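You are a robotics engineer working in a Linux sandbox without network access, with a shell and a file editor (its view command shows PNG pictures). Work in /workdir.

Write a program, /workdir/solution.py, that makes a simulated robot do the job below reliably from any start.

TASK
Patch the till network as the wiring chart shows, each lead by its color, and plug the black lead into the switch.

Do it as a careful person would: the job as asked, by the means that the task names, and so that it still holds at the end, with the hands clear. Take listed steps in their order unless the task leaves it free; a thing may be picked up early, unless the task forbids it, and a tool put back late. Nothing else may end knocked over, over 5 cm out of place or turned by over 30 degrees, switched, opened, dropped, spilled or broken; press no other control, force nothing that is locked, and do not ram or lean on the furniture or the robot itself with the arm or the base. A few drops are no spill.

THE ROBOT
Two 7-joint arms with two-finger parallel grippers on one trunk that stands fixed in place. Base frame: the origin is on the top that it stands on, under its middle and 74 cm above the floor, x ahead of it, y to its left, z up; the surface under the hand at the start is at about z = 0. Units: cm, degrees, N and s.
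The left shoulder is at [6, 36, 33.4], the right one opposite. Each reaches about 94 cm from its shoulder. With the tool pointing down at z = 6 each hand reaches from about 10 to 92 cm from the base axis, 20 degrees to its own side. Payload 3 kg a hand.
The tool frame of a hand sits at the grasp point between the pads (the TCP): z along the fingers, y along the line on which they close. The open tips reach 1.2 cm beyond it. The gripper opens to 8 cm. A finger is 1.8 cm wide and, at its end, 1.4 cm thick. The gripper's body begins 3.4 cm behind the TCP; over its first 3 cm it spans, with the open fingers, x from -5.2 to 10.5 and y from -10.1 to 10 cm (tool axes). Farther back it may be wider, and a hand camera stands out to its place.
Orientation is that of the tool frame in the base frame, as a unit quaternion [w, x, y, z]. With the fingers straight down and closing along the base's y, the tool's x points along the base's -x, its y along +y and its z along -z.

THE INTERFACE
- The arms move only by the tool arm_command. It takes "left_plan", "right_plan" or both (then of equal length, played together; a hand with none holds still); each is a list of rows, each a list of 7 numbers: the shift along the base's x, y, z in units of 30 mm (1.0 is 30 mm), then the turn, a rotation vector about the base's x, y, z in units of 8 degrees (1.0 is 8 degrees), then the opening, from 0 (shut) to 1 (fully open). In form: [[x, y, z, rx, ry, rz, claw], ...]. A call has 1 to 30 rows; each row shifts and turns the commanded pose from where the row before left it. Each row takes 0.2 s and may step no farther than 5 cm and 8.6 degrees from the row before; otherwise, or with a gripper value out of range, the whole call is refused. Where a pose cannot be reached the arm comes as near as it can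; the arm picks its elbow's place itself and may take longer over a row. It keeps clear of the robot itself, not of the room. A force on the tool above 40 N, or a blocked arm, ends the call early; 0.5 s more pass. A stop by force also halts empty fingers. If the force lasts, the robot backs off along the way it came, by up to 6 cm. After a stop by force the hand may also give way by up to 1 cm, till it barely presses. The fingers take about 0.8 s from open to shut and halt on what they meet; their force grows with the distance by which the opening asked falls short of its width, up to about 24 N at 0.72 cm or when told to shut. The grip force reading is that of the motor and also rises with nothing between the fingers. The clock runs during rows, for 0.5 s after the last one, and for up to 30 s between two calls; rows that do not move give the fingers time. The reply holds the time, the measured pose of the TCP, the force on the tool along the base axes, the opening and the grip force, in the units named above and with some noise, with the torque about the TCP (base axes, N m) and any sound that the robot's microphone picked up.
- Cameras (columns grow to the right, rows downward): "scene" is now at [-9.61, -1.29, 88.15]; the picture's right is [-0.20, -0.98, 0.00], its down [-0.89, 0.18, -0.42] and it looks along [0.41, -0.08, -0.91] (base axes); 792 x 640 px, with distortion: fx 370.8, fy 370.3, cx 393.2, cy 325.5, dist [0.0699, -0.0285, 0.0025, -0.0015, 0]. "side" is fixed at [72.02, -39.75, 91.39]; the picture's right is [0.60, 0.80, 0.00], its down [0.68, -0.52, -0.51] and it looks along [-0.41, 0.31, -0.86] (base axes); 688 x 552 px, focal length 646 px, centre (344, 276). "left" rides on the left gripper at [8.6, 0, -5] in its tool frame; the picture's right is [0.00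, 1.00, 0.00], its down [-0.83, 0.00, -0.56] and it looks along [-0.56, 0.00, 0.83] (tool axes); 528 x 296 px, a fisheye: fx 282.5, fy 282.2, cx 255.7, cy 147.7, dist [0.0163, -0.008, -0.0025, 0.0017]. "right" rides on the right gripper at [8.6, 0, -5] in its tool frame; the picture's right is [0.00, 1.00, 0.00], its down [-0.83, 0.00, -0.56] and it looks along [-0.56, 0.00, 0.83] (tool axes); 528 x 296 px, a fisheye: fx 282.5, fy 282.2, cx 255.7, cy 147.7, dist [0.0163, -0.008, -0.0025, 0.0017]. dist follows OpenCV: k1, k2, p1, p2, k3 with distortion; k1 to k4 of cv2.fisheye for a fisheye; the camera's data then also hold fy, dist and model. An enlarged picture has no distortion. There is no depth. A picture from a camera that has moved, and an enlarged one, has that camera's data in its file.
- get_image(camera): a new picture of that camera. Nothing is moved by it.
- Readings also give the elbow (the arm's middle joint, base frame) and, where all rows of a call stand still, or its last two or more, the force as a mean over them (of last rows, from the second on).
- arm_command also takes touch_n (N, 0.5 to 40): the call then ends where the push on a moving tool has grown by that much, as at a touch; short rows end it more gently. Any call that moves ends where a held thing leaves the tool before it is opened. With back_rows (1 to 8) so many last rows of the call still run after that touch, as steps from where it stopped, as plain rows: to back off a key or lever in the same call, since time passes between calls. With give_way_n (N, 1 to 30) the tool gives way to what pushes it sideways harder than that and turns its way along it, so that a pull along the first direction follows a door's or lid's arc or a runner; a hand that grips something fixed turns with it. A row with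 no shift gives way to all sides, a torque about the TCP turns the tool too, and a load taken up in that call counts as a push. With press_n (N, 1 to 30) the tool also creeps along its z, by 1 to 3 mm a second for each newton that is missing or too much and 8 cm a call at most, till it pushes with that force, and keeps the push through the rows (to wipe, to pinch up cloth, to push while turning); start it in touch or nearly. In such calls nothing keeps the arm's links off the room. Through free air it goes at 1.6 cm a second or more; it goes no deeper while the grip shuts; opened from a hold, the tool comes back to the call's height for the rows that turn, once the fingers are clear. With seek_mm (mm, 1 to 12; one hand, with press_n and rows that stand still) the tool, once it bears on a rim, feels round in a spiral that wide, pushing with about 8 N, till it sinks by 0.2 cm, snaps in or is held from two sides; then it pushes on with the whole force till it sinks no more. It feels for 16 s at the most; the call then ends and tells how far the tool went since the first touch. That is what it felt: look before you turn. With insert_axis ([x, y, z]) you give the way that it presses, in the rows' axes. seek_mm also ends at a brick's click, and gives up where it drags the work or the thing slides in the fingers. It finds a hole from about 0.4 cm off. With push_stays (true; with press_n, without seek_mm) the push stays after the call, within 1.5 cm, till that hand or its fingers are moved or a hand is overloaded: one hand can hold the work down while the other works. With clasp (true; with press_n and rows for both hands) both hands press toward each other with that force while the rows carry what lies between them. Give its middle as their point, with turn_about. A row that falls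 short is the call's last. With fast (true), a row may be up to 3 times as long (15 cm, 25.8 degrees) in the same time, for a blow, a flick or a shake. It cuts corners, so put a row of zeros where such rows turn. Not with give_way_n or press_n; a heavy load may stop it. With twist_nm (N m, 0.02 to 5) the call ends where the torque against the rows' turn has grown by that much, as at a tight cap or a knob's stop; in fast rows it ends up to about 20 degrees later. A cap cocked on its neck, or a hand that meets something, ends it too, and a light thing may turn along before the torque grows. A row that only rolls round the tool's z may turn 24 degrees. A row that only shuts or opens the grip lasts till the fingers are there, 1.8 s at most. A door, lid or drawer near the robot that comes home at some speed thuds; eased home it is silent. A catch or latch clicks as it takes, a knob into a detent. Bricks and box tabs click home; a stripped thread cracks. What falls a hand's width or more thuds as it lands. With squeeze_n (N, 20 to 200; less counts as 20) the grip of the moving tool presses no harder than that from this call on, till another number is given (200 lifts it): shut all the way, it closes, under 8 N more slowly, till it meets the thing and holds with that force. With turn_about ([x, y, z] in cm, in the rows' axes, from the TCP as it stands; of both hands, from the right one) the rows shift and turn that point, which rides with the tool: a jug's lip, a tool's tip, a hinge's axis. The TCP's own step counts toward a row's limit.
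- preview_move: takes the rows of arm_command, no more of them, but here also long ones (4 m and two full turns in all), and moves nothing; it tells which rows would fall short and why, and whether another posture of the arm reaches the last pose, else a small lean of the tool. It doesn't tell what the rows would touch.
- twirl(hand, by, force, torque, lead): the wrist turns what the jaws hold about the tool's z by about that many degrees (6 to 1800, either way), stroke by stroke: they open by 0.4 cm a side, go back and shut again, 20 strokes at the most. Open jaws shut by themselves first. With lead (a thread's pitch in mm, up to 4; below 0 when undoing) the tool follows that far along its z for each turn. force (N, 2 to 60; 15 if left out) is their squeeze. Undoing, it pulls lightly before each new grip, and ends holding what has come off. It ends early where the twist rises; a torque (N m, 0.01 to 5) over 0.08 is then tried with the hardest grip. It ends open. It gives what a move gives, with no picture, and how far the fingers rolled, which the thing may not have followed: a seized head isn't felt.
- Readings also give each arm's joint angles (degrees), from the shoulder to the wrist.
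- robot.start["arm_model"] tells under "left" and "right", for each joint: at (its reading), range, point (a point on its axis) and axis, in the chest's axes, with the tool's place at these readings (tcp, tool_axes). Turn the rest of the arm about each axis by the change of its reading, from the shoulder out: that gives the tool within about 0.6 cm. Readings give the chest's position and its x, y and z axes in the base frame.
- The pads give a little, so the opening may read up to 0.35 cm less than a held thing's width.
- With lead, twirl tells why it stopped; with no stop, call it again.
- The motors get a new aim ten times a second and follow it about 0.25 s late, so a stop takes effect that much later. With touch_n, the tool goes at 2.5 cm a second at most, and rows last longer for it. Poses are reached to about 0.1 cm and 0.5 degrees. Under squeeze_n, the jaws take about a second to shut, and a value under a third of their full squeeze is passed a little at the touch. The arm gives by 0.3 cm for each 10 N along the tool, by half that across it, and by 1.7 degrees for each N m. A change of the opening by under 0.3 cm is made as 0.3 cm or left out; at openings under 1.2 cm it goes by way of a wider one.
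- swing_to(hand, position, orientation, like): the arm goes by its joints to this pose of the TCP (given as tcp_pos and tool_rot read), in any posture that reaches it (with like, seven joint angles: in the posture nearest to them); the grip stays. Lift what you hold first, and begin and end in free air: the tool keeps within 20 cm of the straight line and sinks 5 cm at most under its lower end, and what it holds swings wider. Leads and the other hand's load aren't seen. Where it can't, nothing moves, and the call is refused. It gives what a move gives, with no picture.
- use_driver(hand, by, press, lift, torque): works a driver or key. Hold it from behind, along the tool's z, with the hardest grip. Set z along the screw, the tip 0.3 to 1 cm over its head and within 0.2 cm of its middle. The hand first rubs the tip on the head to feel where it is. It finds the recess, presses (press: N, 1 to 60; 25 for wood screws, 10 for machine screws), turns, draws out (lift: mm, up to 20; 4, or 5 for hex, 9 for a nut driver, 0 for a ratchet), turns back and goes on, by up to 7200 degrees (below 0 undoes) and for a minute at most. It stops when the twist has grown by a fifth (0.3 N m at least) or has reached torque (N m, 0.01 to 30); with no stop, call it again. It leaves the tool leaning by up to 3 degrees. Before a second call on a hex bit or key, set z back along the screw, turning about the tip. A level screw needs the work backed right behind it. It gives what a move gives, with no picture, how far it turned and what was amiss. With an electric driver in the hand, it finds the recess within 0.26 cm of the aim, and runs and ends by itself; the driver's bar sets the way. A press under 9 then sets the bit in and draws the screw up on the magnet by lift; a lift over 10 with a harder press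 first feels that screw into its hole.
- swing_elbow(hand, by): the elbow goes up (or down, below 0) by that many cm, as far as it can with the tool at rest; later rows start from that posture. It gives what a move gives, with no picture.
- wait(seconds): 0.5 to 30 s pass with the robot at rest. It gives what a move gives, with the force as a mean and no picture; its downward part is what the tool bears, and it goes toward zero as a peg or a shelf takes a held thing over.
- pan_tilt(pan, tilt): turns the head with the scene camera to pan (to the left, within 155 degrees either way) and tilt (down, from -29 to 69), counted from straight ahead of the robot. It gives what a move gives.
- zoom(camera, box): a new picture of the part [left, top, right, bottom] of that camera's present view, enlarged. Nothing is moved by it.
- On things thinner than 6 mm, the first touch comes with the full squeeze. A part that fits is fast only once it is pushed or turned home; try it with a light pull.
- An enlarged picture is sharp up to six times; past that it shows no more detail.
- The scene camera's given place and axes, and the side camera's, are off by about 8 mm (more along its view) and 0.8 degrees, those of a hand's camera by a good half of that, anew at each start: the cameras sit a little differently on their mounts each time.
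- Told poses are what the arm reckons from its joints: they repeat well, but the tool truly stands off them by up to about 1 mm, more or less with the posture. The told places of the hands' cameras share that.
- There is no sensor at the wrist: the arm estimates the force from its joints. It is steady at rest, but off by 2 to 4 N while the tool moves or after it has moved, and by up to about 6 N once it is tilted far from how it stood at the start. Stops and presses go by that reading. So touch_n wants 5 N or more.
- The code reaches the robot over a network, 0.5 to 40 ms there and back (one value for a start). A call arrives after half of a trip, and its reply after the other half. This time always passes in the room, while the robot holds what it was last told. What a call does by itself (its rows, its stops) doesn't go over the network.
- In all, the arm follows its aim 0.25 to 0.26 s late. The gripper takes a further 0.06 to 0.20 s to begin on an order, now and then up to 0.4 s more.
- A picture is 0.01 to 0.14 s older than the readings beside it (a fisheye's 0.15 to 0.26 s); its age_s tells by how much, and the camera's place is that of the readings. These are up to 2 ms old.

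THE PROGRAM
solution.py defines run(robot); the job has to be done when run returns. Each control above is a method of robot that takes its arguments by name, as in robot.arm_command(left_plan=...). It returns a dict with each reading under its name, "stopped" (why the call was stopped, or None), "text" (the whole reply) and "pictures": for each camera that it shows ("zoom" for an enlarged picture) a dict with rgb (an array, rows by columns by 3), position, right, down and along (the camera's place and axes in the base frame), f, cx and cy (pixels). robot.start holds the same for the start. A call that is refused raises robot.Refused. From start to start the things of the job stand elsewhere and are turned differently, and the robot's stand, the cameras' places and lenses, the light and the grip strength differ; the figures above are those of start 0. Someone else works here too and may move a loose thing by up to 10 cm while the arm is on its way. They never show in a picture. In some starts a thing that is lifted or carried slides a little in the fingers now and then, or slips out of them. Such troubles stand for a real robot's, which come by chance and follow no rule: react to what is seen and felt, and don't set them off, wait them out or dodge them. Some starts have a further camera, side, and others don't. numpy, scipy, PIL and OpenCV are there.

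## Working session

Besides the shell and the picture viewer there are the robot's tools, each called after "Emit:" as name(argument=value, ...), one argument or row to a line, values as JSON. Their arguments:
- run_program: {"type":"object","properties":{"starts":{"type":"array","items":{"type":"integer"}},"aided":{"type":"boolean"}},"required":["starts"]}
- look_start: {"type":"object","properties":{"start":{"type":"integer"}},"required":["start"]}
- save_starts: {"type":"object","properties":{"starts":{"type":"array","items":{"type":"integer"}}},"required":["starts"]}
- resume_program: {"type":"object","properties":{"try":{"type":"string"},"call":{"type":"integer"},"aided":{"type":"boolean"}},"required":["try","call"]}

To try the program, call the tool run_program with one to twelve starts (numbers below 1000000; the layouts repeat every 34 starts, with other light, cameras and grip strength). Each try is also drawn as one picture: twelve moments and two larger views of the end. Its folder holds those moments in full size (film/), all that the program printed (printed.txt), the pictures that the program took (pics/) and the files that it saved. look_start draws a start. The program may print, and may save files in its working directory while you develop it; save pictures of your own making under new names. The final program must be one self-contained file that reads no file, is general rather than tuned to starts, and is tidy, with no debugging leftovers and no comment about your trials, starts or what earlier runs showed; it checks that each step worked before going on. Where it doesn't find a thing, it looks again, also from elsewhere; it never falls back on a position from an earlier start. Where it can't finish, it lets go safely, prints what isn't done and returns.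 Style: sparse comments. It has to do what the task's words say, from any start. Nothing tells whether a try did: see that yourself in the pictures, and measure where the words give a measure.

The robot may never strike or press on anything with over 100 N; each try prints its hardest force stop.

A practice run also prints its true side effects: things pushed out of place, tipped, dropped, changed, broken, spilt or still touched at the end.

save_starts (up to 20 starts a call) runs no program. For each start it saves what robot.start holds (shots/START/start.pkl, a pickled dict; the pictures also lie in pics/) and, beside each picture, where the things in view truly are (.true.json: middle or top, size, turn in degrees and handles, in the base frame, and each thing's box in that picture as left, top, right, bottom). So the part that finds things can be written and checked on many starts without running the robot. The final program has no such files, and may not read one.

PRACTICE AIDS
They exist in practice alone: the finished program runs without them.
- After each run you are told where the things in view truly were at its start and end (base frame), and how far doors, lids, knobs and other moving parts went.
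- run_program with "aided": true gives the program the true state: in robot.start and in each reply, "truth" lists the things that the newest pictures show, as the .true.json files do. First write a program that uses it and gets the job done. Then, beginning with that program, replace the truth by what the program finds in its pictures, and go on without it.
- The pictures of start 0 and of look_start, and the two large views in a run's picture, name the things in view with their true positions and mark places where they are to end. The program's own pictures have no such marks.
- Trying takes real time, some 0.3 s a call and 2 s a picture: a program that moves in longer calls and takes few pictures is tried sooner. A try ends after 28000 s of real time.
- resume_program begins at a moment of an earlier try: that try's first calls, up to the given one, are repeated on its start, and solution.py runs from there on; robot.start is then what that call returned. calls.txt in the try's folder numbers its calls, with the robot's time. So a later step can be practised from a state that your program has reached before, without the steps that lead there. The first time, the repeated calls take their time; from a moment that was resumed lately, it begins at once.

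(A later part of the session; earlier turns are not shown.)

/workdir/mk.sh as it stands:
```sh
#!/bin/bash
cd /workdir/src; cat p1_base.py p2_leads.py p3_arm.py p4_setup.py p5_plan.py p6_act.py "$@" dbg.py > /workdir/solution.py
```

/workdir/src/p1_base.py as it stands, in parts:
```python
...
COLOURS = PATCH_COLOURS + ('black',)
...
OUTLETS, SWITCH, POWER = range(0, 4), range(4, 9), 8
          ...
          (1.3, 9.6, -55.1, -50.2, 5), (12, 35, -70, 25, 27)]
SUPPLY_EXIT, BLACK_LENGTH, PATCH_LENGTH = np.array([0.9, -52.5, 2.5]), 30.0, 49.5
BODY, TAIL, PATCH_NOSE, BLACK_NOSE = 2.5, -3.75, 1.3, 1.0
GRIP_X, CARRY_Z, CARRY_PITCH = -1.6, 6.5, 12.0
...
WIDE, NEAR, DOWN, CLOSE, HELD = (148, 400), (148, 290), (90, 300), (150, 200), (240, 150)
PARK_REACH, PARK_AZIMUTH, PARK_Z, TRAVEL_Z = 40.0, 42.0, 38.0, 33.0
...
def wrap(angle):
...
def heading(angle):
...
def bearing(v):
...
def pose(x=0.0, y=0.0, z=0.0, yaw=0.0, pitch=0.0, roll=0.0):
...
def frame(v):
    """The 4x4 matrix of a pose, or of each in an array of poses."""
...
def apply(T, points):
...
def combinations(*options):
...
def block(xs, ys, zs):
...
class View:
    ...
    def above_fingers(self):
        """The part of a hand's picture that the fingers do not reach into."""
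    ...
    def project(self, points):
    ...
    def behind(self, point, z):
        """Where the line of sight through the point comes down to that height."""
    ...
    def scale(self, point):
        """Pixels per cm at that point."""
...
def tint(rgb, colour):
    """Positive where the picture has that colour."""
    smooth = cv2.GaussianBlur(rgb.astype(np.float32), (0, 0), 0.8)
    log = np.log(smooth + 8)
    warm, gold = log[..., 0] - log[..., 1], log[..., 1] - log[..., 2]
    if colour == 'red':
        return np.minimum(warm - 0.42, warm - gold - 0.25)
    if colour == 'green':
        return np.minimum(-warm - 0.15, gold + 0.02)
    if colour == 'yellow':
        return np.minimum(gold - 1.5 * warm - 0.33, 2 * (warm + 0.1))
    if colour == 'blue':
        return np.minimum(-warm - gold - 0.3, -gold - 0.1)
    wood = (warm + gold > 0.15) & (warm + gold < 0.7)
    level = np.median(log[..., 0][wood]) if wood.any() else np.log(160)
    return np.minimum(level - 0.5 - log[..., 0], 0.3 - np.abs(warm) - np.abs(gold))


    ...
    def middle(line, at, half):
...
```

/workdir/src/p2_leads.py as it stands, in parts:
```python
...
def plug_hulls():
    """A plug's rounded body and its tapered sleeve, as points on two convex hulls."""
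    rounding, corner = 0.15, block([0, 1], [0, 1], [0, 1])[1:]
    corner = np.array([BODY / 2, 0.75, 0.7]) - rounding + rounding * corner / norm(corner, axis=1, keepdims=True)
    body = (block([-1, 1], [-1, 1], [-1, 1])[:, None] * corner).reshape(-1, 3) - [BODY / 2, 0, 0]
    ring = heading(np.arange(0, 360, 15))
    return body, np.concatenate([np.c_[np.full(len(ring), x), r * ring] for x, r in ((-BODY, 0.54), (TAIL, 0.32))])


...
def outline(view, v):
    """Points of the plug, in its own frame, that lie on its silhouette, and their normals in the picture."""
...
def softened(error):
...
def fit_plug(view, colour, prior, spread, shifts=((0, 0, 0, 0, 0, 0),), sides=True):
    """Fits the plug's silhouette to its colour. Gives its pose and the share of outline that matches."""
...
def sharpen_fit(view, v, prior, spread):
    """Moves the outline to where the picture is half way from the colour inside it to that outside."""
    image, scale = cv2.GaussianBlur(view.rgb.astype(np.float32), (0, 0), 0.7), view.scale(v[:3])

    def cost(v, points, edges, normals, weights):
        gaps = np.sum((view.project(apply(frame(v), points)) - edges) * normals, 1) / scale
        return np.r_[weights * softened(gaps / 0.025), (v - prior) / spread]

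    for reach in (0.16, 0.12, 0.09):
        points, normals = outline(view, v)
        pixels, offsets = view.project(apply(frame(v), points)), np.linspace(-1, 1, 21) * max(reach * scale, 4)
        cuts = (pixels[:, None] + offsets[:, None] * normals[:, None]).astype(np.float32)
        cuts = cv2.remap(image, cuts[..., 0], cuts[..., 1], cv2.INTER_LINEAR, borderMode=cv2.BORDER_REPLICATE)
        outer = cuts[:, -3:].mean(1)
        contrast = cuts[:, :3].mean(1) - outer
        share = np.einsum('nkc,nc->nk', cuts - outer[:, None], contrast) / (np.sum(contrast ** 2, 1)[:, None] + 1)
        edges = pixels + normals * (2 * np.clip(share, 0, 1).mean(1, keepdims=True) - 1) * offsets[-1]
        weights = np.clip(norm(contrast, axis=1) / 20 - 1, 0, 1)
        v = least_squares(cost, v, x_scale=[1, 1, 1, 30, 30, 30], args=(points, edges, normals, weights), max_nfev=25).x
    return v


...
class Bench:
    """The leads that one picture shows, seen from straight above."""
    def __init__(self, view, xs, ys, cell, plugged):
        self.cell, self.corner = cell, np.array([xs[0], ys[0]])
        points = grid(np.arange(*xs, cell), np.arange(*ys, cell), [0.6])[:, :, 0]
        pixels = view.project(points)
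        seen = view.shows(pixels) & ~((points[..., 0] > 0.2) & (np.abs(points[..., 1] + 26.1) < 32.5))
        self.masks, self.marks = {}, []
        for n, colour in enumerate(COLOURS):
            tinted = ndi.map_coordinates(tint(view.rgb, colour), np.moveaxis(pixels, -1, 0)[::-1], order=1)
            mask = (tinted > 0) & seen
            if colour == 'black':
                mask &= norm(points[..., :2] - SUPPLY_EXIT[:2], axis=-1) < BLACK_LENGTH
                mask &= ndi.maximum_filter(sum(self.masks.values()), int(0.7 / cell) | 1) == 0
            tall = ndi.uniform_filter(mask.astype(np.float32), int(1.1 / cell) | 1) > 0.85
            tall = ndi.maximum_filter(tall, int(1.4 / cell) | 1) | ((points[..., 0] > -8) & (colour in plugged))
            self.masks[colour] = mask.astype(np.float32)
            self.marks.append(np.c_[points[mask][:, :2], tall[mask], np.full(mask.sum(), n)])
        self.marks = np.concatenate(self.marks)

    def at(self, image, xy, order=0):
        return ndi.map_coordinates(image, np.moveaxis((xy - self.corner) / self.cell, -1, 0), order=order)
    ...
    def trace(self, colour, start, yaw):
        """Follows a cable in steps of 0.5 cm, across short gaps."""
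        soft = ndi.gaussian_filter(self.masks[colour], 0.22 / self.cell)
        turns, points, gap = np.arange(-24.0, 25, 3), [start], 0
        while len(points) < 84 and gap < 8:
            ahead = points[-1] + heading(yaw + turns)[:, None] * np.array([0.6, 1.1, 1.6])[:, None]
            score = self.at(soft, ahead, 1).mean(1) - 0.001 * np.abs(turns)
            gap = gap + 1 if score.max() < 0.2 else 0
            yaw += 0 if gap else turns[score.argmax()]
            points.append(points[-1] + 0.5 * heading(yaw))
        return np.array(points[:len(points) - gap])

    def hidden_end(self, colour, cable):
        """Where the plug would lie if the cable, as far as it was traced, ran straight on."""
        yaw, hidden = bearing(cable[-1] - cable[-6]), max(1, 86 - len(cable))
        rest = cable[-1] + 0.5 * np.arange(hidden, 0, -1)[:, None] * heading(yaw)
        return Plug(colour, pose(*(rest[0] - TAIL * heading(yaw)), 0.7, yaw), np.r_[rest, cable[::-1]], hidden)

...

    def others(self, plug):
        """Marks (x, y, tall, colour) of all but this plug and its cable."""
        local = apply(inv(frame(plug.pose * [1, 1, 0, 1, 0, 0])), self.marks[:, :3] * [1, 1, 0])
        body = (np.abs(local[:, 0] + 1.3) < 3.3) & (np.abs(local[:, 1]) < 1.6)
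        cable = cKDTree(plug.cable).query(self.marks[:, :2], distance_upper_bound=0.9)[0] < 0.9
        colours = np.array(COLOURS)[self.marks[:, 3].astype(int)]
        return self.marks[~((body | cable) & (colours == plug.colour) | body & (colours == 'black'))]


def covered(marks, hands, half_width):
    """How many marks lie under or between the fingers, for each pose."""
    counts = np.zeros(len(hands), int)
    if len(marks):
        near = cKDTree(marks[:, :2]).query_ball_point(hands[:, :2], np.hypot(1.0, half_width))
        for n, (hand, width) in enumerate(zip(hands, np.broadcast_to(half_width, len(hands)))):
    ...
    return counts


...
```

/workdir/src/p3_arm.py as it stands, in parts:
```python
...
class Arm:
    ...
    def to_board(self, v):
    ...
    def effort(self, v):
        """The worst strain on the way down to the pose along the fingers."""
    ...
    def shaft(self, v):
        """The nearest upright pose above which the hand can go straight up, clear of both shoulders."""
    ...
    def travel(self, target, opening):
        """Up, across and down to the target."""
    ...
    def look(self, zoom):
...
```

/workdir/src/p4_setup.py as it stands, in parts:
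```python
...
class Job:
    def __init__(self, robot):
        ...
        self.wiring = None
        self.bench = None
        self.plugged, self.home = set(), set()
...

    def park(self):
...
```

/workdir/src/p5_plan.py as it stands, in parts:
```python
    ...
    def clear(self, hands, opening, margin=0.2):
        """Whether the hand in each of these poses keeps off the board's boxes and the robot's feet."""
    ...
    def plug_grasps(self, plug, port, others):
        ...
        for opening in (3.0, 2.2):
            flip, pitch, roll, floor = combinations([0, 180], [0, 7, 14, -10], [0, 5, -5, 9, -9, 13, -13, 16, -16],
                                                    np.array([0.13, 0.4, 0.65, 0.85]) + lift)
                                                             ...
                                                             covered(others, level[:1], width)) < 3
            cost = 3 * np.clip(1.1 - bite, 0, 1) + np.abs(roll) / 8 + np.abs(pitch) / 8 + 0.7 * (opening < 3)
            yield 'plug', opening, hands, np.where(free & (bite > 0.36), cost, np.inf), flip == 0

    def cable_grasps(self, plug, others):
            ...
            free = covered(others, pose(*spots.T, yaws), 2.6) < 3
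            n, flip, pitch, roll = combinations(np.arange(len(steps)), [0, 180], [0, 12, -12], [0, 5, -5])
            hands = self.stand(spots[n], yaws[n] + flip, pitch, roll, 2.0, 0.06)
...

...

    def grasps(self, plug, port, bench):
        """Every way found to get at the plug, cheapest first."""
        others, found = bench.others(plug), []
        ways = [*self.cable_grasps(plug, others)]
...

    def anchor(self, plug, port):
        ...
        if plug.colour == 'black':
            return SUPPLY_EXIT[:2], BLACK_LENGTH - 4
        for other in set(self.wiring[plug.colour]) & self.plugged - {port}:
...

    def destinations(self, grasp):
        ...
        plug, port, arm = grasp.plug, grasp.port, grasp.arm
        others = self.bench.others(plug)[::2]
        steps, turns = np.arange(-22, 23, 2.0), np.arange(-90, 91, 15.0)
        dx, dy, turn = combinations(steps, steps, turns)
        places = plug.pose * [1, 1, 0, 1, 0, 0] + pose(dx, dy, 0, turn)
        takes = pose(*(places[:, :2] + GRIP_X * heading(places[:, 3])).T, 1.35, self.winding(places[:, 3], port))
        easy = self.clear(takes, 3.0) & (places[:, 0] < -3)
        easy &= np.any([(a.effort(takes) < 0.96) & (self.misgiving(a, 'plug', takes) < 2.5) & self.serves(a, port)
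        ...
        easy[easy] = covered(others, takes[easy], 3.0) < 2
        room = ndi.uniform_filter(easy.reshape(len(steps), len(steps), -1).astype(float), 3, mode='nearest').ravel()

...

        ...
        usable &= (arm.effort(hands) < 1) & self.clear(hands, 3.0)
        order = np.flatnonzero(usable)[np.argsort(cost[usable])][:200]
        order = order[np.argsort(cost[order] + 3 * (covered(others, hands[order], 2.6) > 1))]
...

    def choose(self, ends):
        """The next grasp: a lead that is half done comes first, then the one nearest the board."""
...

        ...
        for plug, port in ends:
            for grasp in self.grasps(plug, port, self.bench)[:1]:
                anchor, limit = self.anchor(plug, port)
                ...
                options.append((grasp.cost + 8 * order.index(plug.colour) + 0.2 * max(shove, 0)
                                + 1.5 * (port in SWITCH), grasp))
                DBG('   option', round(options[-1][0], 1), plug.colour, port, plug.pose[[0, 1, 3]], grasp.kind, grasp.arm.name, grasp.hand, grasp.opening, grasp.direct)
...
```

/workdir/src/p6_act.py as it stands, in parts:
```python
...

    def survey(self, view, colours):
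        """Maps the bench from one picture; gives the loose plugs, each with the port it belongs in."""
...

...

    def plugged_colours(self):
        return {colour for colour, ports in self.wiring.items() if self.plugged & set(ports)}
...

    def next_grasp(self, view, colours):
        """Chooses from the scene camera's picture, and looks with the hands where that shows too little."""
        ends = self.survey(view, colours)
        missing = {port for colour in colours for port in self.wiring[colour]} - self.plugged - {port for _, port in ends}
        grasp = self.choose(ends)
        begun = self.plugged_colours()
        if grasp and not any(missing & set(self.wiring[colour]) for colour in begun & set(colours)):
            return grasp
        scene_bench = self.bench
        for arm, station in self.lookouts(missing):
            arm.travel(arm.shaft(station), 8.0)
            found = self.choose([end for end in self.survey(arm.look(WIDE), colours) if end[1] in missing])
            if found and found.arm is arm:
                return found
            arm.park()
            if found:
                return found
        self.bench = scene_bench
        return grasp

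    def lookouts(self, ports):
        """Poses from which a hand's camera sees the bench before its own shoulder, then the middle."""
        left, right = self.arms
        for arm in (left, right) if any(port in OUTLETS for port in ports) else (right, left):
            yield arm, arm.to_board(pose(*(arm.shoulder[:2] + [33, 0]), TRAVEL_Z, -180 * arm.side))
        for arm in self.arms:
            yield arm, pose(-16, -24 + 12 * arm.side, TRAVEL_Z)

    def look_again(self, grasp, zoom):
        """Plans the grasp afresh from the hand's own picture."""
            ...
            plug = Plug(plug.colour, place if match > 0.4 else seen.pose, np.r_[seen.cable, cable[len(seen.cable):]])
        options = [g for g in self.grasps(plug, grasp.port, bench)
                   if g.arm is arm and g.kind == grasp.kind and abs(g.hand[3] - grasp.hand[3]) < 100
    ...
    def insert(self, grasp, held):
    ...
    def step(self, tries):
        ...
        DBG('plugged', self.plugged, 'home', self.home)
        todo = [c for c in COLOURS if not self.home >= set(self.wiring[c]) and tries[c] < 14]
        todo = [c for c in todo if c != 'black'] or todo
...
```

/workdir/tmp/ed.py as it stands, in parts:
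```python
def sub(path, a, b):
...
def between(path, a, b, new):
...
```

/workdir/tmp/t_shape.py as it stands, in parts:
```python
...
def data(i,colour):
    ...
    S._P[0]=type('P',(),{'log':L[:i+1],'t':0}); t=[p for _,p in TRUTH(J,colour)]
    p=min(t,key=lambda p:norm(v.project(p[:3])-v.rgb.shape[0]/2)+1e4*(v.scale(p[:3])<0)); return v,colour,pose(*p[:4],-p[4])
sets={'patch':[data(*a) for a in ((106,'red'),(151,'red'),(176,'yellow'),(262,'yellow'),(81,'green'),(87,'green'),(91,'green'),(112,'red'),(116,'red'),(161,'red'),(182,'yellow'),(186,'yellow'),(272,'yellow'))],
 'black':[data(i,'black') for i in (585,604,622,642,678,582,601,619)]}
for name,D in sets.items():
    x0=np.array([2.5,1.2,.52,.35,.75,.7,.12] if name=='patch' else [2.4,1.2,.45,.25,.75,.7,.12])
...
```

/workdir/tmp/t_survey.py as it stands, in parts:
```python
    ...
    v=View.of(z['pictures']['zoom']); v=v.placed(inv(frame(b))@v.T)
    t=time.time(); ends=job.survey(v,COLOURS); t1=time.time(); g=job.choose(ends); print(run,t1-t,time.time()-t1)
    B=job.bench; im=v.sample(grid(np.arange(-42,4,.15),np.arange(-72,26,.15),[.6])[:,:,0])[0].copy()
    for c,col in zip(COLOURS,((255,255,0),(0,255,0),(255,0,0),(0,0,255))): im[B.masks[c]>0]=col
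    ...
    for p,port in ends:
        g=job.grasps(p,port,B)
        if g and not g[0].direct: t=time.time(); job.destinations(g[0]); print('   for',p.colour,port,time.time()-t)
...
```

View /workdir/tmp/a.png

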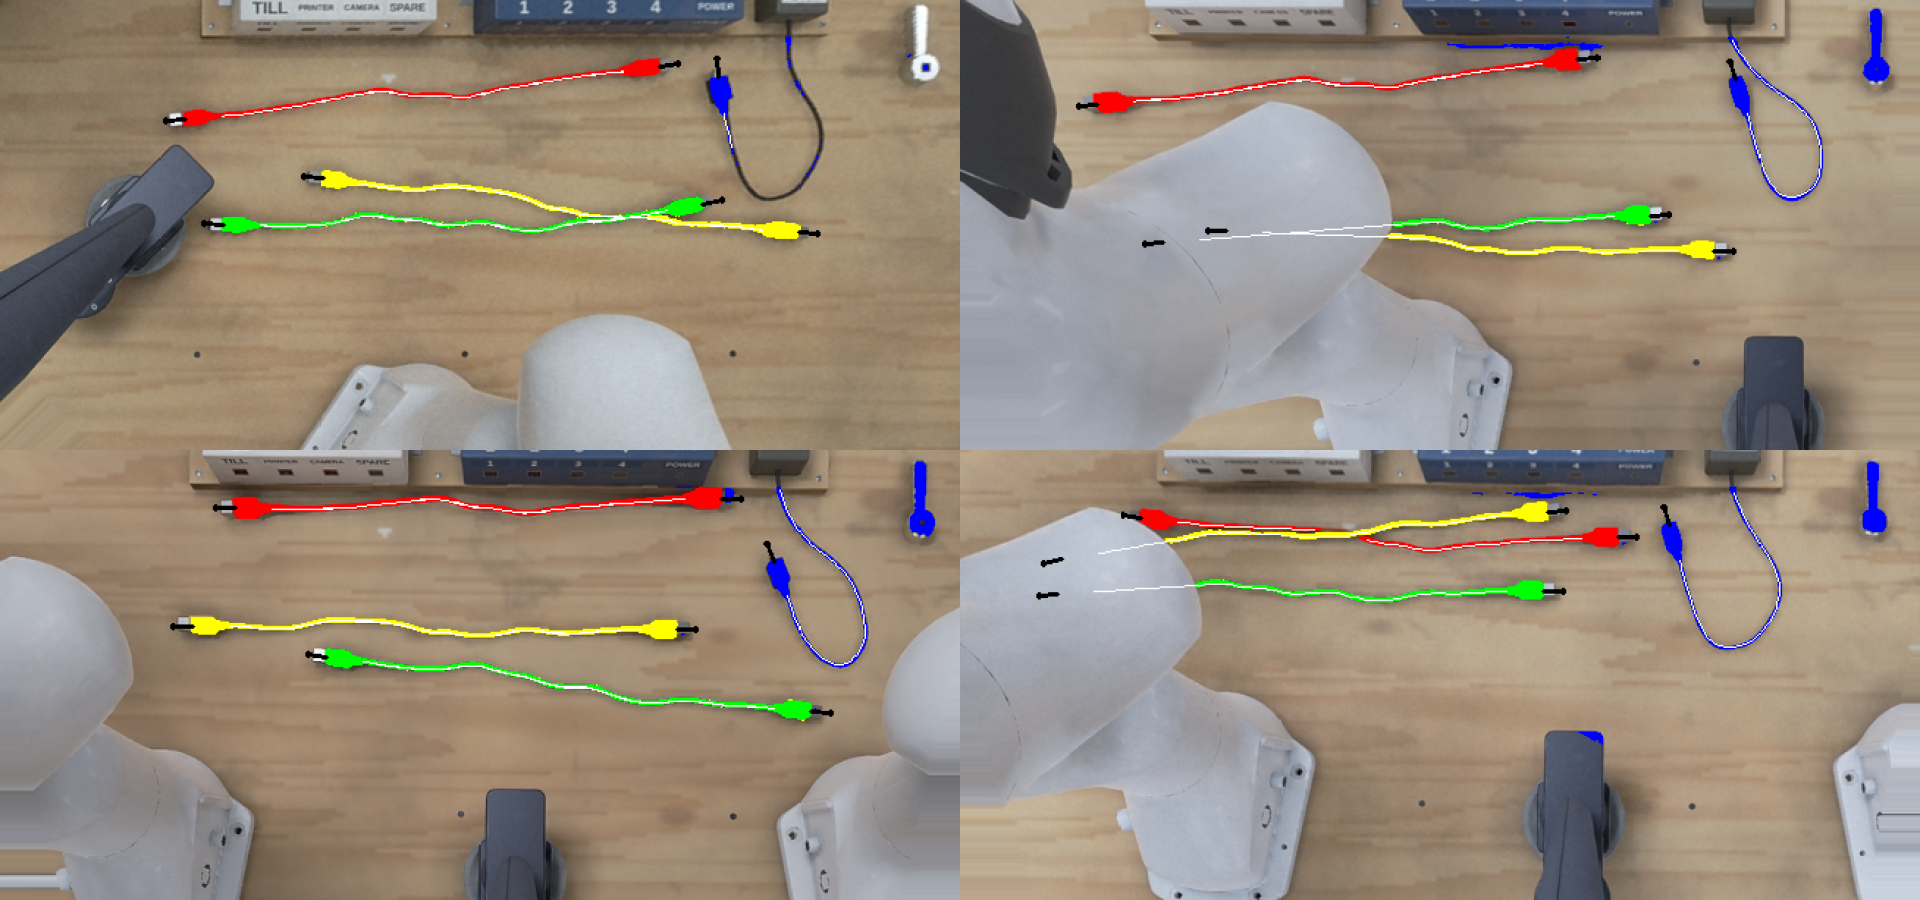

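```bash
cd /workdir; sed -i 's/pose(\*p\[:4\],-p\[4\])/pose(*p[:5])/' tmp/t_shape.py; python - <<'E'
import sys; sys.path.insert(0,'tmp')
from ed import *
P='p1_base.py'
sub(P,"0.3 - np.abs(warm) - np.abs(gold))","0.72 * np.median((warm + gold)[wood]) - np.abs(warm) - np.abs(gold))")
sub(P,"""    wood = (warm + gold > 0.15) & (warm + gold < 0.7)
    level = np.median(log[..., 0][wood]) if wood.any() else np.log(160)
    return np.minimum(level - 0.5 - log[..., 0], 0.72 * np.median((warm + gold)[wood]) - np.abs(warm) - np.abs(gold))""",
"""    wood = (warm + gold > 0.22) & (warm + gold < 0.9)
    level, hue = np.median([log[..., 0][wood], (warm + gold)[wood]], 1) if wood.any() else (5.0, 0.45)
    darkness = level - log.max(-1)
    return np.minimum(darkness - 0.4, hue * (0.62 + 0.2 * np.clip(darkness, 0, 1)) - np.abs(warm) - np.abs(gold))""")
sub(P,"np.array([0.9, -52.5, 2.5]), 30.0, 49.5","np.array([0.9, -52.5, 2.5]), 38.0, 49.5")
P='p2_leads.py'
sub(P,"""            self.masks[colour] = mask.astype(np.float32)
""","""            self.masks[colour] = mask.astype(np.float32)
            if colour == 'black':
                self.cord = ((tinted > -0.1) & seen).astype(np.float32)
                mask &= (points[..., 0] < -1.8) | (points[..., 1] < -47)
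""")
sub(P,"soft = ndi.gaussian_filter(self.masks[colour], 0.22 / self.cell)","soft = ndi.gaussian_filter(self.cord if colour == 'black' else self.masks[colour], 0.22 / self.cell)")
sub(P,"yaw, hidden = bearing(cable[-1] - cable[-6]), max(1, 86 - len(cable))","length = BLACK_LENGTH + TAIL if colour == 'black' else PATCH_LENGTH + 2 * TAIL\n        yaw, hidden = bearing(cable[-1] - cable[-6]), max(1, int(2 * length) - len(cable))")
P='p5_plan.py'
sub(P,"[0, 7, 14, -10], [0, 5","[0, 7, 14, -10, -20, -30], [0, 5")
sub(P,"np.abs(roll) / 8 + np.abs(pitch) / 8 + 0.7","np.abs(roll) / 8 + np.abs(pitch) / 10 + 0.7")
sub(P,"cost, np.inf), flip == 0","cost, np.inf), (flip == 0) & (pitch > -15)")
sub(P,"[0, 12, -12], [0, 5, -5])","[0, 12, -12, -25], [0, 5, -5])")
between(P,"        steps, turns = np.arange(-22","        takes = pose(",'''        xs, ys, turns = np.arange(-33, -3, 2.0), np.arange(-58, 21, 2.0), np.arange(-120, 121, 15.0)
        x, y, turn = combinations(xs, ys, turns)
        places = pose(x, y, 0, plug.pose[3] + turn)
''')
sub(P,"easy = self.clear(takes, 3.0) & (places[:, 0] < -3)","easy = self.clear(takes, 3.0)")
between(P,"        room = ndi.uniform_filter(easy","        order = np.flatnonzero(usable)",'''        room = ndi.uniform_filter(easy.reshape(len(xs), len(ys), -1).astype(float), 3, mode='nearest').ravel()

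        anchor, limit = self.anchor(plug, port)
        before, after = plug.pose[:2] - anchor, places[:, :2] - anchor
        distance, lever = norm(after - before, axis=1), grasp.hand[:2] - plug.pose[:2]
        cost = (8 * ~easy + 10 * (1 - room) + 0.15 * distance + 10 * (distance + np.abs(turn) / 10 < 3)
                + 0.15 * np.clip(norm(before) - norm(after, axis=1), 0, None)
                + 0.04 * np.abs(turn - wrap(bearing(after) - bearing(before)))
                + 0.5 * np.clip(np.abs(y + 20) - 34, 0, None) + 0.2 * np.clip(np.abs(x + 12) - 4, 0, None))
        # A plug far from the fingers follows only a pull.
        cost += max(norm(lever) - 7, 0) * (np.abs(turn) / 100 + 0.03 * (distance - (after - before) @ lever / norm(lever)))

        offset = apply(frame(pose(yaw=turn)), [np.r_[lever, 0]])[:, 0, :2]
        hands = pose(*(places[:, :2] + offset).T, grasp.hand[2], grasp.hand[3] + turn, *grasp.hand[4:])
        usable = norm(after, axis=1) <= max(limit, norm(before))
        usable &= (arm.effort(hands) < 1) & self.clear(hands, 3.0)
''')
sub(P,"others = self.bench.others(plug)[::2]","others = without(self.marks, plug)[::2]")
sub(P,"def grasps(self, plug, port, bench):","def grasps(self, plug, port, marks):")
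sub(P,"others, found = bench.others(plug), []","others, found = without(marks, plug), []")
sub(P,"self.grasps(plug, port, self.bench)","self.grasps(plug, port, self.marks)")
sub(P,"+ 1.5 * (port in SWITCH), grasp))","+ 3 * (port in SWITCH) + 6 * bool(plug.hidden), grasp))")
sub(P,"BLACK_LENGTH - 4","BLACK_LENGTH - 8")
between('p2_leads.py',"    def others(self","def covered(",'''
def without(marks, plug):
    """The marks (x, y, tall, colour) of all but this plug and its cable."""
    local = apply(inv(frame(plug.pose * [1, 1, 0, 1, 0, 0])), marks[:, :3] * [1, 1, 0])
    body = (np.abs(local[:, 0] + 1.3) < 3.3) & (np.abs(local[:, 1]) < 1.6)
    cable = cKDTree(plug.cable).query(marks[:, :2], distance_upper_bound=0.9)[0] < 0.9
    colours = np.array(COLOURS)[marks[:, 3].astype(int)]
    return marks[~((body | cable) & (colours == plug.colour) | body & (colours == 'black'))]


''')
sub('p4_setup.py',"self.bench = None","self.marks = None")
P='p6_act.py'
between(P,"    def survey(","    def plugged_colours",'''    def survey(self, view, colours, known):
        """Adds the loose plugs that the picture shows to the known ones. Gives each with the port it belongs in."""
        bench = Bench(view, (-42, 4), (-72, 26), 0.15, self.plugged_colours())
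        self.marks = np.r_[self.marks, bench.marks] if known else bench.marks
        return [end for colour in colours
                for end in self.loose_ends(view, bench, colour, [plug for plug, _ in known if plug.colour == colour])]

    def loose_ends(self, view, bench, colour, known):
        empty = [port for port in self.wiring[colour] if port not in self.plugged]
        seated = [self.ports[port] for port in self.wiring[colour] if port in self.plugged]
        plugs = [plug for plug in known if not plug.hidden]
        plugs += [plug for plug in bench.plugs(colour)
                  if all(norm(plug.pose[:2] - view.behind(port, 0.6)) > 1.5 for port in seated)
                  and all(norm(plug.pose[:2] - other.pose[:2]) > 3 for other in plugs)]
        plugs = (plugs + [plug for plug in known if plug.hidden])[:len(empty)]
        if len(plugs) == len(empty) - 1:
            exits = [*(port + [TAIL, 0, 0] for port in seated), SUPPLY_EXIT]
            cable = plugs[0].cable if plugs else bench.trace(colour, view.behind(exits[0], 0.6), 180)
            if len(cable) > 14:
                plugs.append(bench.hidden_end(colour, cable))
        plugs.sort(key=lambda plug: -plug.pose[1])
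        if len(plugs) < len(empty) and plugs and plugs[0].pose[1] < plugs[0].cable[-1][1]:
            empty = empty[1:]
        return list(zip(plugs, empty))

''')
between(P,"    def next_grasp(","    def look_again(",'''    def next_grasp(self, view, colours):
        """Chooses from the scene camera's picture, and looks with the hands where that shows too little."""
        ends = self.survey(view, colours, [])
        grasp, lookouts = self.choose(ends), self.lookouts()
        while lookouts:
            wanted = self.plugged_colours() & set(colours) | {grasp.plug.colour} if grasp else colours
            missing = {port for colour in wanted for port in self.wiring[colour]} - self.plugged
            missing -= {port for plug, port in ends if not plug.hidden}
            if not missing:
                break
            guesses = [plug.pose[:2] for plug, port in ends if port in missing] or [self.ports[min(missing)][:2]]
            arm, station = lookouts.pop(np.argmin([norm(spot[:2] - guesses[0]) for _, spot in lookouts]))
            try:
                arm.travel(arm.shaft(station), 8.0)
                ends = self.survey(arm.look(WIDE).above_fingers(), colours, ends)
            except (Trouble, self.robot.Refused) as trouble:
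                print(trouble)
            arm.park()
            grasp = self.choose(ends)
        return grasp

    def lookouts(self):
        """Poses from which each hand's camera sees the bench before its own shoulder, and the middle."""
        return [(arm, spot) for arm in self.arms for spot in (
            arm.to_board(pose(*(arm.shoulder[:2] + [30, 5 * arm.side]), TRAVEL_Z, -170 * arm.side)),
            pose(-8, -21 + 14 * arm.side, TRAVEL_Z))]

''')
sub(P,"self.grasps(plug, grasp.port, bench)","self.grasps(plug, grasp.port, bench.marks)")
s=open('tmp/t_survey.py').read()
s=s.replace("job.survey(v,COLOURS)","job.survey(v,COLOURS,[])").replace("B=job.bench;","B=Bench(v,(-42,4),(-72,26),.15,set()); print([len(p.cable) for p,_ in ends]);").replace("job.grasps(p,port,B)","job.grasps(p,port,B.marks)")
open('tmp/t_survey.py','w').write(s)
E
./mk.sh; python tmp/t_survey.py 2>&1 | cut -c1-200 | grep -v option;  python tmp/t_fit.py
```

```text
009_start7 0.5706751346588135 1.0708069801330566
[84, 84, 84, 84, 84, 84, 61]
009_start8 0.5812067985534668 1.056187629699707
[84, 60, 84, 45, 84, 84, 64]
 destinations [(array([-13.  ,   0.  ,  87.93]), np.float64(13.9), np.True_, np.float64(0.67)), (array([-13.  ,   2.  ,  87.93]), np.float64(14.5), np.True_, np.float64(0.89))]
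   for yellow 0 0.9852554798126221
 destinations [(array([-17.  ,   4.  ,  94.36]), np.float64(7.3), np.True_, np.float64(0.7)), (array([-17.  ,   6.  ,  94.36]), np.float64(7.6), np.True_, np.float64(0.93))]
   for green 1 0.8611071109771729
 destinations [(array([-13.  , -50.  , -98.57]), np.float64(2.7), np.True_, np.float64(1.0)), (array([-13.  , -50.  , -83.57]), np.float64(3.0), np.True_, np.float64(1.0))]
   for red 7 0.9143860340118408
009_start11 0.6573359966278076 1.2453103065490723
[84, 84, 84, 84, 84, 84, 64]
 destinations [(array([-21.  , -42.  , -94.58]), np.float64(5.5), np.True_, np.float64(1.0)), (array([-23.  , -42.  , -94.58]), np.float64(6.0), np.True_, np.float64(1.0))]
   for green 4 0.9291965961456299
 destinations [(array([-5.  ,  4.  , -0.24]), np.float64(4.9), np.True_, np.float64(1.0)), (array([-5.  ,  6.  , -0.24]), np.float64(5.1), np.True_, np.float64(1.0))]
   for red 2 0.9696090221405029
 destinations [(array([ -13.  ,  -50.  , -104.72]), np.float64(2.3), np.True_, np.float64(0.96)), (array([-13.  , -50.  , -89.72]), np.float64(2.4), np.True_, np.float64(1.0))]
   for red 7 0.9927594661712646
009_start27 0.5724196434020996 1.01552414894104
[84, 71, 84, 64, 29, 45, 52]
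 destinations [(array([-13.  , -40.  , -85.44]), np.float64(2.3), np.True_, np.float64(1.0)), (array([-13.  , -42.  , -85.44]), np.float64(2.5), np.True_, np.float64(1.0))]
   for yellow 6 0.9071245193481445
 destinations [(array([-11.  ,  12.  ,  93.52]), np.float64(19.0), np.False_, np.float64(0.0)), (array([-11.  , -16.  ,  93.52]), np.float64(16.1), np.True_, np.float64(0.33))]
   for green 1 0.8588132858276367
 destinations [(array([-15. , -24. ,  22.9]), np.float64(13.1), np.True_, np.float64(1.0)), (array([-15. , -24. ,   7.9]), np.float64(13.7), np.True_, np.float64(1.0))]
   for red 2 0.8623294830322266
red [ 0.08 -0.02 -0.07 -0.41 -0.3  -0.64] 0.97
red [ 0.15 -0.12 -0.03  0.08  2.82 -0.74] 1.0
yellow [-0.05  0.03  0.01 -0.27  0.32  0.16] 1.0
yellow [ 0.13 -0.12 -0.01  0.16  2.67 -0.35] 1.0
green [ 0.02  0.13 -0.2  -0.41  0.37 -0.12] 1.0
green [-0.01  0.07 -0.05  0.04 -0.2   0.61] 0.98
green [ 0.03 -0.1   0.04 -0.3   0.94  0.04] 1.0
red [ 0.03  0.14 -0.06  1.01  1.48 -3.69] 1.0
red [ 0.14 -0.09 -0.04  0.    1.26 -0.24] 0.99
red [ 0.14 -0.05  0.09 -0.1   2.16 -0.12] 0.97
yellow [-0.03  0.2  -0.06  0.16  1.73 -0.11] 1.0
yellow [ 0.1  -0.12 -0.11  0.42  2.1   0.28] 0.9
yellow [ 0.08 -0.09  0.17 -0.36  3.67  0.75] 0.97
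black [ 0.26  0.08 -0.05  0.17  6.93 -1.01] 0.94
black [ 0.15  0.06 -0.16  0.19 -3.04 -0.24] 0.91
black [ 0.21 -0.01 -0.12  0.82 -3.78  0.37] 0.86
black [ 0.11  0.01  0.02 -0.11 -0.79  0.38] 0.77
black [ 0.04 -0.05  0.02 -0.23 -1.04  0.13] 0.77
black [ 0.05  0.03  0.28  0.41  5.23 -0.92] 0.95
black [ 0.07  0.    0.32  0.21  4.09 -1.54] 0.93
black [ 0.15 -0.07  0.29  0.74  4.73 -1.18] 0.86
```

View /workdir/tmp/b.png

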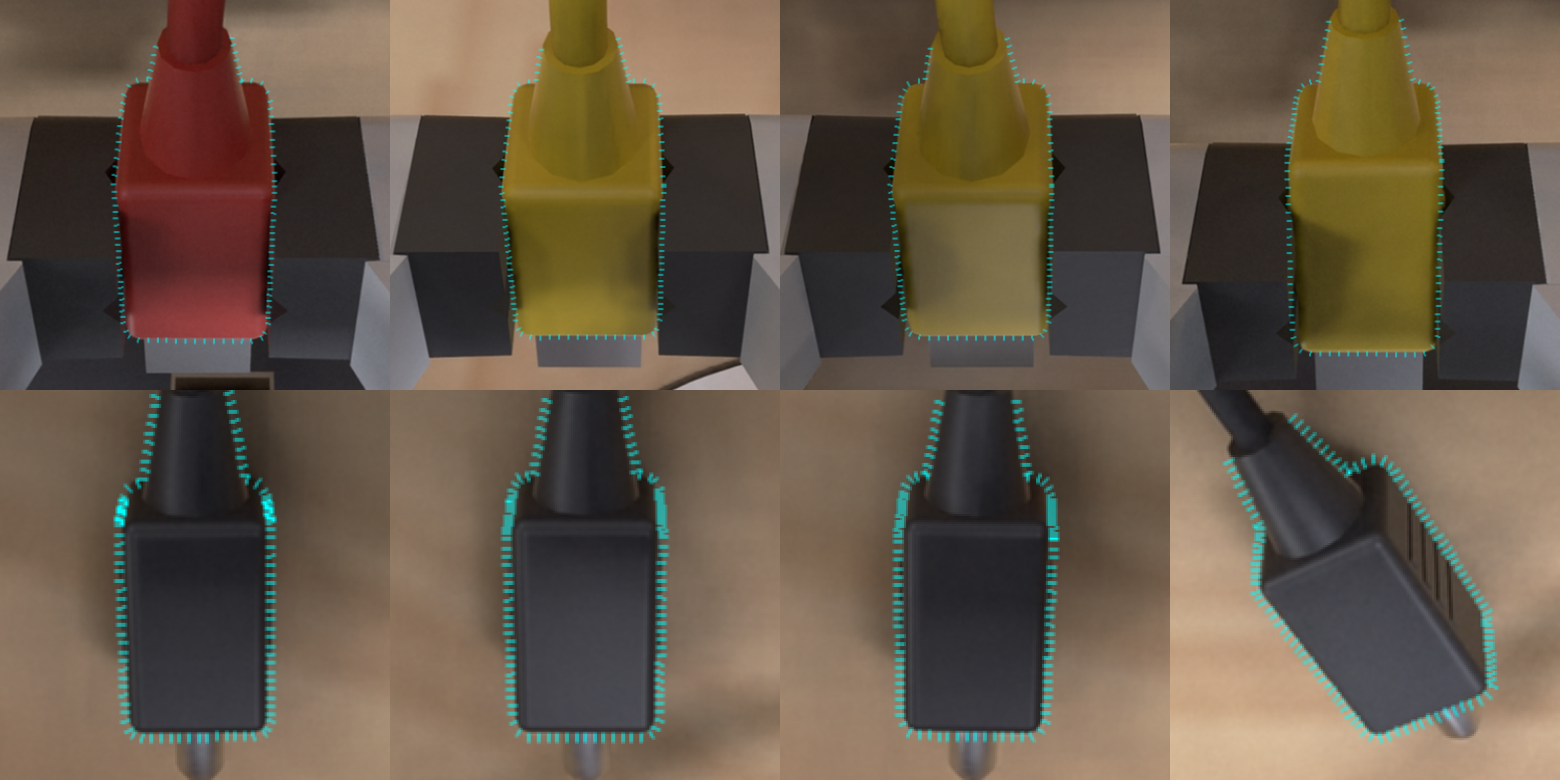

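```bash
cd /workdir; cat > tmp/t_shape2.py <<'E'
exec(open('tmp/t_shape.py').read().split('for name,D in')[0])
from scipy.optimize import minimize
def hulls(x):
    L_,sl,r0,r1,w,h,rounding=x
    corner=block([0,1],[0,1],[0,1])[1:]; corner=np.array([L_/2,w,h])-rounding+rounding*corner/norm(corner,axis=1,keepdims=True)
    body=(block([-1,1],[-1,1],[-1,1])[:,None]*corner).reshape(-1,3)-[L_/2,0,0]; ring=heading(np.arange(0,360,15))
    return body,np.concatenate([np.c_[np.full(len(ring),a),r*ring] for a,r in ((-L_,r0),(-L_-sl,r1))])
def edges(view,v):
    image=cv2.GaussianBlur(view.rgb.astype(np.float32),(0,0),0.7); scale=view.scale(v[:3])
    points,normals=outline(view,v); pixels,offsets=view.project(apply(frame(v),points)),np.linspace(-1,1,21)*max(.1*scale,4)
    cuts=(pixels[:,None]+offsets[:,None]*normals[:,None]).astype(np.float32); cuts=cv2.remap(image,cuts[...,0],cuts[...,1],cv2.INTER_LINEAR)
    outer=cuts[:,-3:].mean(1); c=cuts[:,:3].mean(1)-outer; share=np.einsum('nkc,nc->nk',cuts-outer[:,None],c)/(np.sum(c**2,1)[:,None]+1)
    return (pixels+normals*(2*np.clip(share,0,1).mean(1,keepdims=True)-1)*offsets[-1])[norm(c,axis=1)>35]
def sd(view,v,H,E):
    out=[]
    for part in H:
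        h=cv2.convexHull(view.project(apply(frame(v),part)).astype(np.float32))[:,0].astype(float)
        P=view.project(apply(frame(v),part)); idx=cv2.convexHull(P.astype(np.float32),returnPoints=False).ravel(); h=P[idx]
        t=np.roll(h,-1,0)-h; n=np.c_[t[:,1],-t[:,0]]/(norm(t,axis=1,keepdims=True)+1e-9); out.append(((E[:,None]-h)*n).sum(2).max(1))
    return np.min(out,0)/view.scale(v[:3])
for name,D in sets.items():
    D=[d for d in D if d[0].scale(d[2][:3])>40]
    x=np.r_[2.5,1.25,.54,.32,.75,.7,.15,np.zeros(6*len(D))]
    for it in range(3):
        S.PLUG_HULLS=hulls(x[:7]); E=[edges(v,fit_plug(v,c,p,[.3,.3,.2,5,5,4])[0]) for v,c,p in D]
        def cost(x):
            H=hulls(x[:7]); r=[softened(sd(v,p+x[7+6*n:13+6*n],H,e)/.02)*.5 for n,((v,c,p),e) in enumerate(zip(D,E))]
            return np.r_[np.concatenate(r),(x[7:].reshape(-1,6)/[.1,.1,.04,.7,.4,2]).ravel(),(x[1]-1.25)/.05]
        x=least_squares(cost,x,max_nfev=20).x; print(name,np.round(x[:7],3).tolist(),np.sum(cost(x)**2))
    S.PLUG_HULLS=hulls(x[:7])
    for v,c,p in D:
        q,m=fit_plug(v,c,p+[.1,0,.1,0,0,0],[1,1,.5,15,8,4]); print(c,q-p,round(m,2))
E
python tmp/t_shape2.py
```

```text
patch [2.474, 1.25, 0.545, 0.321, 0.742, 0.709, 0.143] 129.7720906555922
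patch [2.474, 1.252, 0.543, 0.323, 0.74, 0.709, 0.142] 134.76188814563272
patch [2.477, 1.252, 0.544, 0.321, 0.74, 0.708, 0.142] 136.98689219969427
red [ 0.04 -0.08 -0.02 -0.51 -1.25 -0.56] 0.98
red [ 0.09 -0.02  0.03 -0.03 -0.59 -0.9 ] 1.0
yellow [-0.04 -0.06  0.07 -0.33 -2.32  0.22] 1.0
yellow [ 0.11 -0.02  0.05  0.05 -0.31 -0.49] 1.0
green [ 0.04  0.02 -0.11 -0.45 -1.89 -0.11] 1.0
green [ 0.01 -0.05 -0.   -0.   -1.61  0.68] 0.98
green [ 0.3  -0.12 -0.05  0.17  4.52  1.16] 0.99
red [-0.01  0.06 -0.03  0.82  0.01 -3.73] 1.0
red [ 0.04 -0.09  0.   -0.31 -0.2  -0.21] 1.0
red [ 0.05 -0.05  0.1  -0.19  0.72 -0.12] 0.98
yellow [-0.01  0.11 -0.03  0.06  0.45 -0.15] 0.99
yellow [ 0.09 -0.12 -0.11  0.43  2.14  0.53] 0.9
yellow [ 0.01 -0.09  0.17 -0.4   1.74  0.92] 0.97
black [2.468, 1.25, 0.533, 0.316, 0.747, 0.727, 0.152] 38.89875656945392
black [2.463, 1.25, 0.532, 0.319, 0.746, 0.731, 0.149] 39.53905405229753
black [2.462, 1.25, 0.533, 0.319, 0.746, 0.731, 0.15] 40.09190253823529
black [ 0.2   0.06  0.01  0.19  6.35 -0.97] 0.94
black [ 0.11  0.04 -0.07  0.24 -0.48 -0.24] 0.91
black [ 0.2  -0.02 -0.03  0.71  1.43 -0.6 ] 0.85
black [ 0.1   0.01  0.02  0.71  0.85 -0.35] 0.75
black [ 0.03 -0.04  0.02  0.67  0.73 -0.63] 0.77
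```

```bash
cd /workdir; python - <<'E'
import sys; sys.path.insert(0,'tmp')
from ed import *
sub('p1_base.py',"= 2.5, -3.75, 1.3, 1.0","= 2.48, -3.73, 1.3, 1.0")
sub('p1_base.py',"38.0, 49.5","36.0, 49.5")
sub('p2_leads.py',"rounding, corner = 0.15,","rounding, corner = 0.14,")
sub('p2_leads.py',"[BODY / 2, 0.75, 0.7]","[BODY / 2, 0.743, 0.71]")
sub('p6_act.py',"tries[c] < 14","tries[c] < 8")
E
./mk.sh
```

```text
(no output)
```

Emit:
run_program(
  starts=[0],
  aided=true,
)

```text
start 0: the program ran to its end; ended at 523 s after 351 calls; force stops 0; side effects: none; picture: runs/014_start0/film.png
truly, at the start (base frame, cm): yellow patch lead middle [21.3, -5.8, 0.3]; yellow plug middle [16.1, 17.5, 0.7], turned 12.0 degrees; yellow plug middle [26.3, -29.2, 0.7], turned -168.0 degrees; green patch lead middle [30.0, 5.2, 0.5]; green plug middle [23.3, 28.1, 0.7], turned 14.0 degrees; green plug middle [35.1, -18.1, 0.7], turned -174.0 degrees; red patch lead middle [28.3, -1.2, 0.3]; red plug middle [32.5, 21.9, 0.7], turned -24.0 degrees; red plug middle [30.3, -24.9, 0.7], turned -169.0 degrees; black power lead middle [30.1, -41.8, 0.6]; black plug middle [30.6, -37.1, 0.7], turned -62.0 degrees; chrome spout nut middle [43.6, -58.0, 0.6], turned -90.0 degrees; faucet lever middle [38.6, -50.2, 0.8], turned 0.0 degrees; wiring chart middle [61.6, -11.8, 13.3], turned -88.0 degrees; red valve cartridge middle [35.8, -58.0, 2.7], turned -70.0 degrees; chrome valve cover middle [43.6, -65.5, 1.6], turned -90.0 degrees
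truly, at the end (base frame, cm): yellow patch lead middle [29.3, 0.6, 1.9]; yellow plug middle [38.9, 17.1, 3.4], turned -88.0 degrees; yellow plug middle [38.8, -15.7, 3.4], turned -91.0 degrees; green patch lead middle [26.8, 1.5, 1.7]; green plug middle [38.9, 12.7, 3.4], turned -89.0 degrees; green plug middle [31.7, -16.7, 0.7], turned -162.0 degrees; red patch lead middle [28.5, -5.1, 1.6]; red plug middle [38.9, 8.3, 3.4], turned -91.0 degrees; red plug middle [38.9, -19.9, 3.4], turned -91.0 degrees; black power lead middle [31.1, -31.9, 1.5]; black plug middle [38.7, -25.7, 3.4], turned -90.0 degrees; red valve cartridge middle [35.8, -58.0, 2.7], turned -70.0 degrees; chrome valve cover middle [43.6, -65.5, 1.6], turned -90.0 degrees; bonnet nut middle [35.8, -65.5, 0.8], turned -90.0 degrees; rubber valve seat middle [28.0, -65.5, 0.8], turned -90.0 degrees; blue index button middle [28.0, -58.0, 0.6], turned -90.0 degrees
truly, parts that move: line laser power switch turns from 0 (shut) to 50 (open) degrees: -0 at the start, -0 to -0 on the way, -0 at the end
9] err [ 0.1  -0.25 -0.09  0.16  2.19]
[306 453s]    held [ 1.72 -0.12 -0.62 -0.61  9.99  1.65] 0.981 1.44 [ -4.81 -33.04   3.43  -0.64   7.93   1.28] err [ 0.2  -0.11  0.01 -0.67  2.93]
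   # 309 stopped in row 5 (left hand): it sank and bears again, or is held from two sides ['heard: snap']
[309 464s]    push ['the left tool went since the first touch: [0.91, -0.08, -0.06]']
[309 464s]    depth 1.384 pitch 0 True [ 1.88 -0.15 -0.05  1.   -0.91  1.93] [-2.6 -0.   0.5] err [ 0.16 -0.16 -0.19 -0.36  1.08]
[314 473s] plugged {0, 1, 2, 6, 7} home {0, 1, 2, 6, 7}
[314 473s]    option 4.5 black 8 [ -8.08 -54.04  25.88] plug right [ -9.44 -54.7    1.47  25.88 -10.     0.  ] 3.0 True
[314 473s] DO black 8 plug right [ -9.44 -54.7    1.47  25.88 -10.     0.  ] True
[318 478s]    fit [ -7.98 -53.7    0.7   28.39   0.     0.  ] [ -8.14 -53.77   0.84  28.6    1.41  -0.34] 0.739 err [0.14 0.03 0.12 0.57 1.41]
the black lead cannot be taken that way; looking again
[325 484s] plugged {0, 1, 2, 6, 7} home {0, 1, 2, 6, 7}
[325 484s]    option 5.7 black 8 [ -8.05 -54.03  25.63] plug left [ -9.41 -54.68   1.47  25.63 -10.     0.  ] 3.0 True
[325 484s] DO black 8 plug left [ -9.41 -54.68   1.47  25.63 -10.     0.  ] True
[330 493s]    fit [ -8.06 -53.77   0.7   28.18   0.     0.  ] [ -8.25 -53.84   0.85  28.6   -0.16   0.2 ] 0.741 err [ 0.03 -0.04  0.13  0.57 -0.16]
[331 493s]    plan plug [ -9.57 -54.56   1.62  28.6  -10.     0.  ] 3.0 7.561
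[333 495s]    fit [ -7.87 -53.67   0.7   28.65   0.     0.  ] [ -8.22 -53.85   0.69  28.29  -4.03   0.34] 0.841 err [ 0.06 -0.05 -0.02  0.27 -4.03]
[334 495s]    plan plug [ -9.55 -54.57   1.57  28.29 -10.     0.  ] 3.0 7.571
[336 498s]    down [-0.03  0.04  0.    0.21  0.1   0.15] [ 0.1 -1.3  0.5]
[337 499s]    width 1.44
[339 501s]    held [ 1.64 -0.14 -0.53 -0.32  8.6   1.07] 0.958 1.44 [ -7.81 -53.78   5.68  28.16  -1.3    1.16] err [ 0.07 -0.07 -0.03  0.13 -1.3 ]
[343 507s]    held [ 1.7  -0.06 -0.56 -0.15 10.11  0.92] 0.92 1.44 [ -4.47 -42.71   3.38   0.22   1.51  -0.22] err [ 0.03 -0.08  0.07  0.19 -1.49]
   # 346 stopped in row 5 (left hand): it sank and bears again, or is held from two sides ['heard: snap']
[346 514s]    push ['the left tool went since the first touch: [0.59, 0.01, 0.08]']
[346 514s]    depth 1.08 pitch 0 True [ 1.58 -0.03  0.07 -0.1  -2.06  0.67] [-2.5 -0.4  1. ] err [ 0.14 -0.07 -0.   -0.25 -2.06]
[351 523s] plugged {0, 1, 2, 6, 7, 8} home {0, 1, 2, 6, 7, 8}
Not done: green in PORT 1
real 642 cpu 39 calls 352
```

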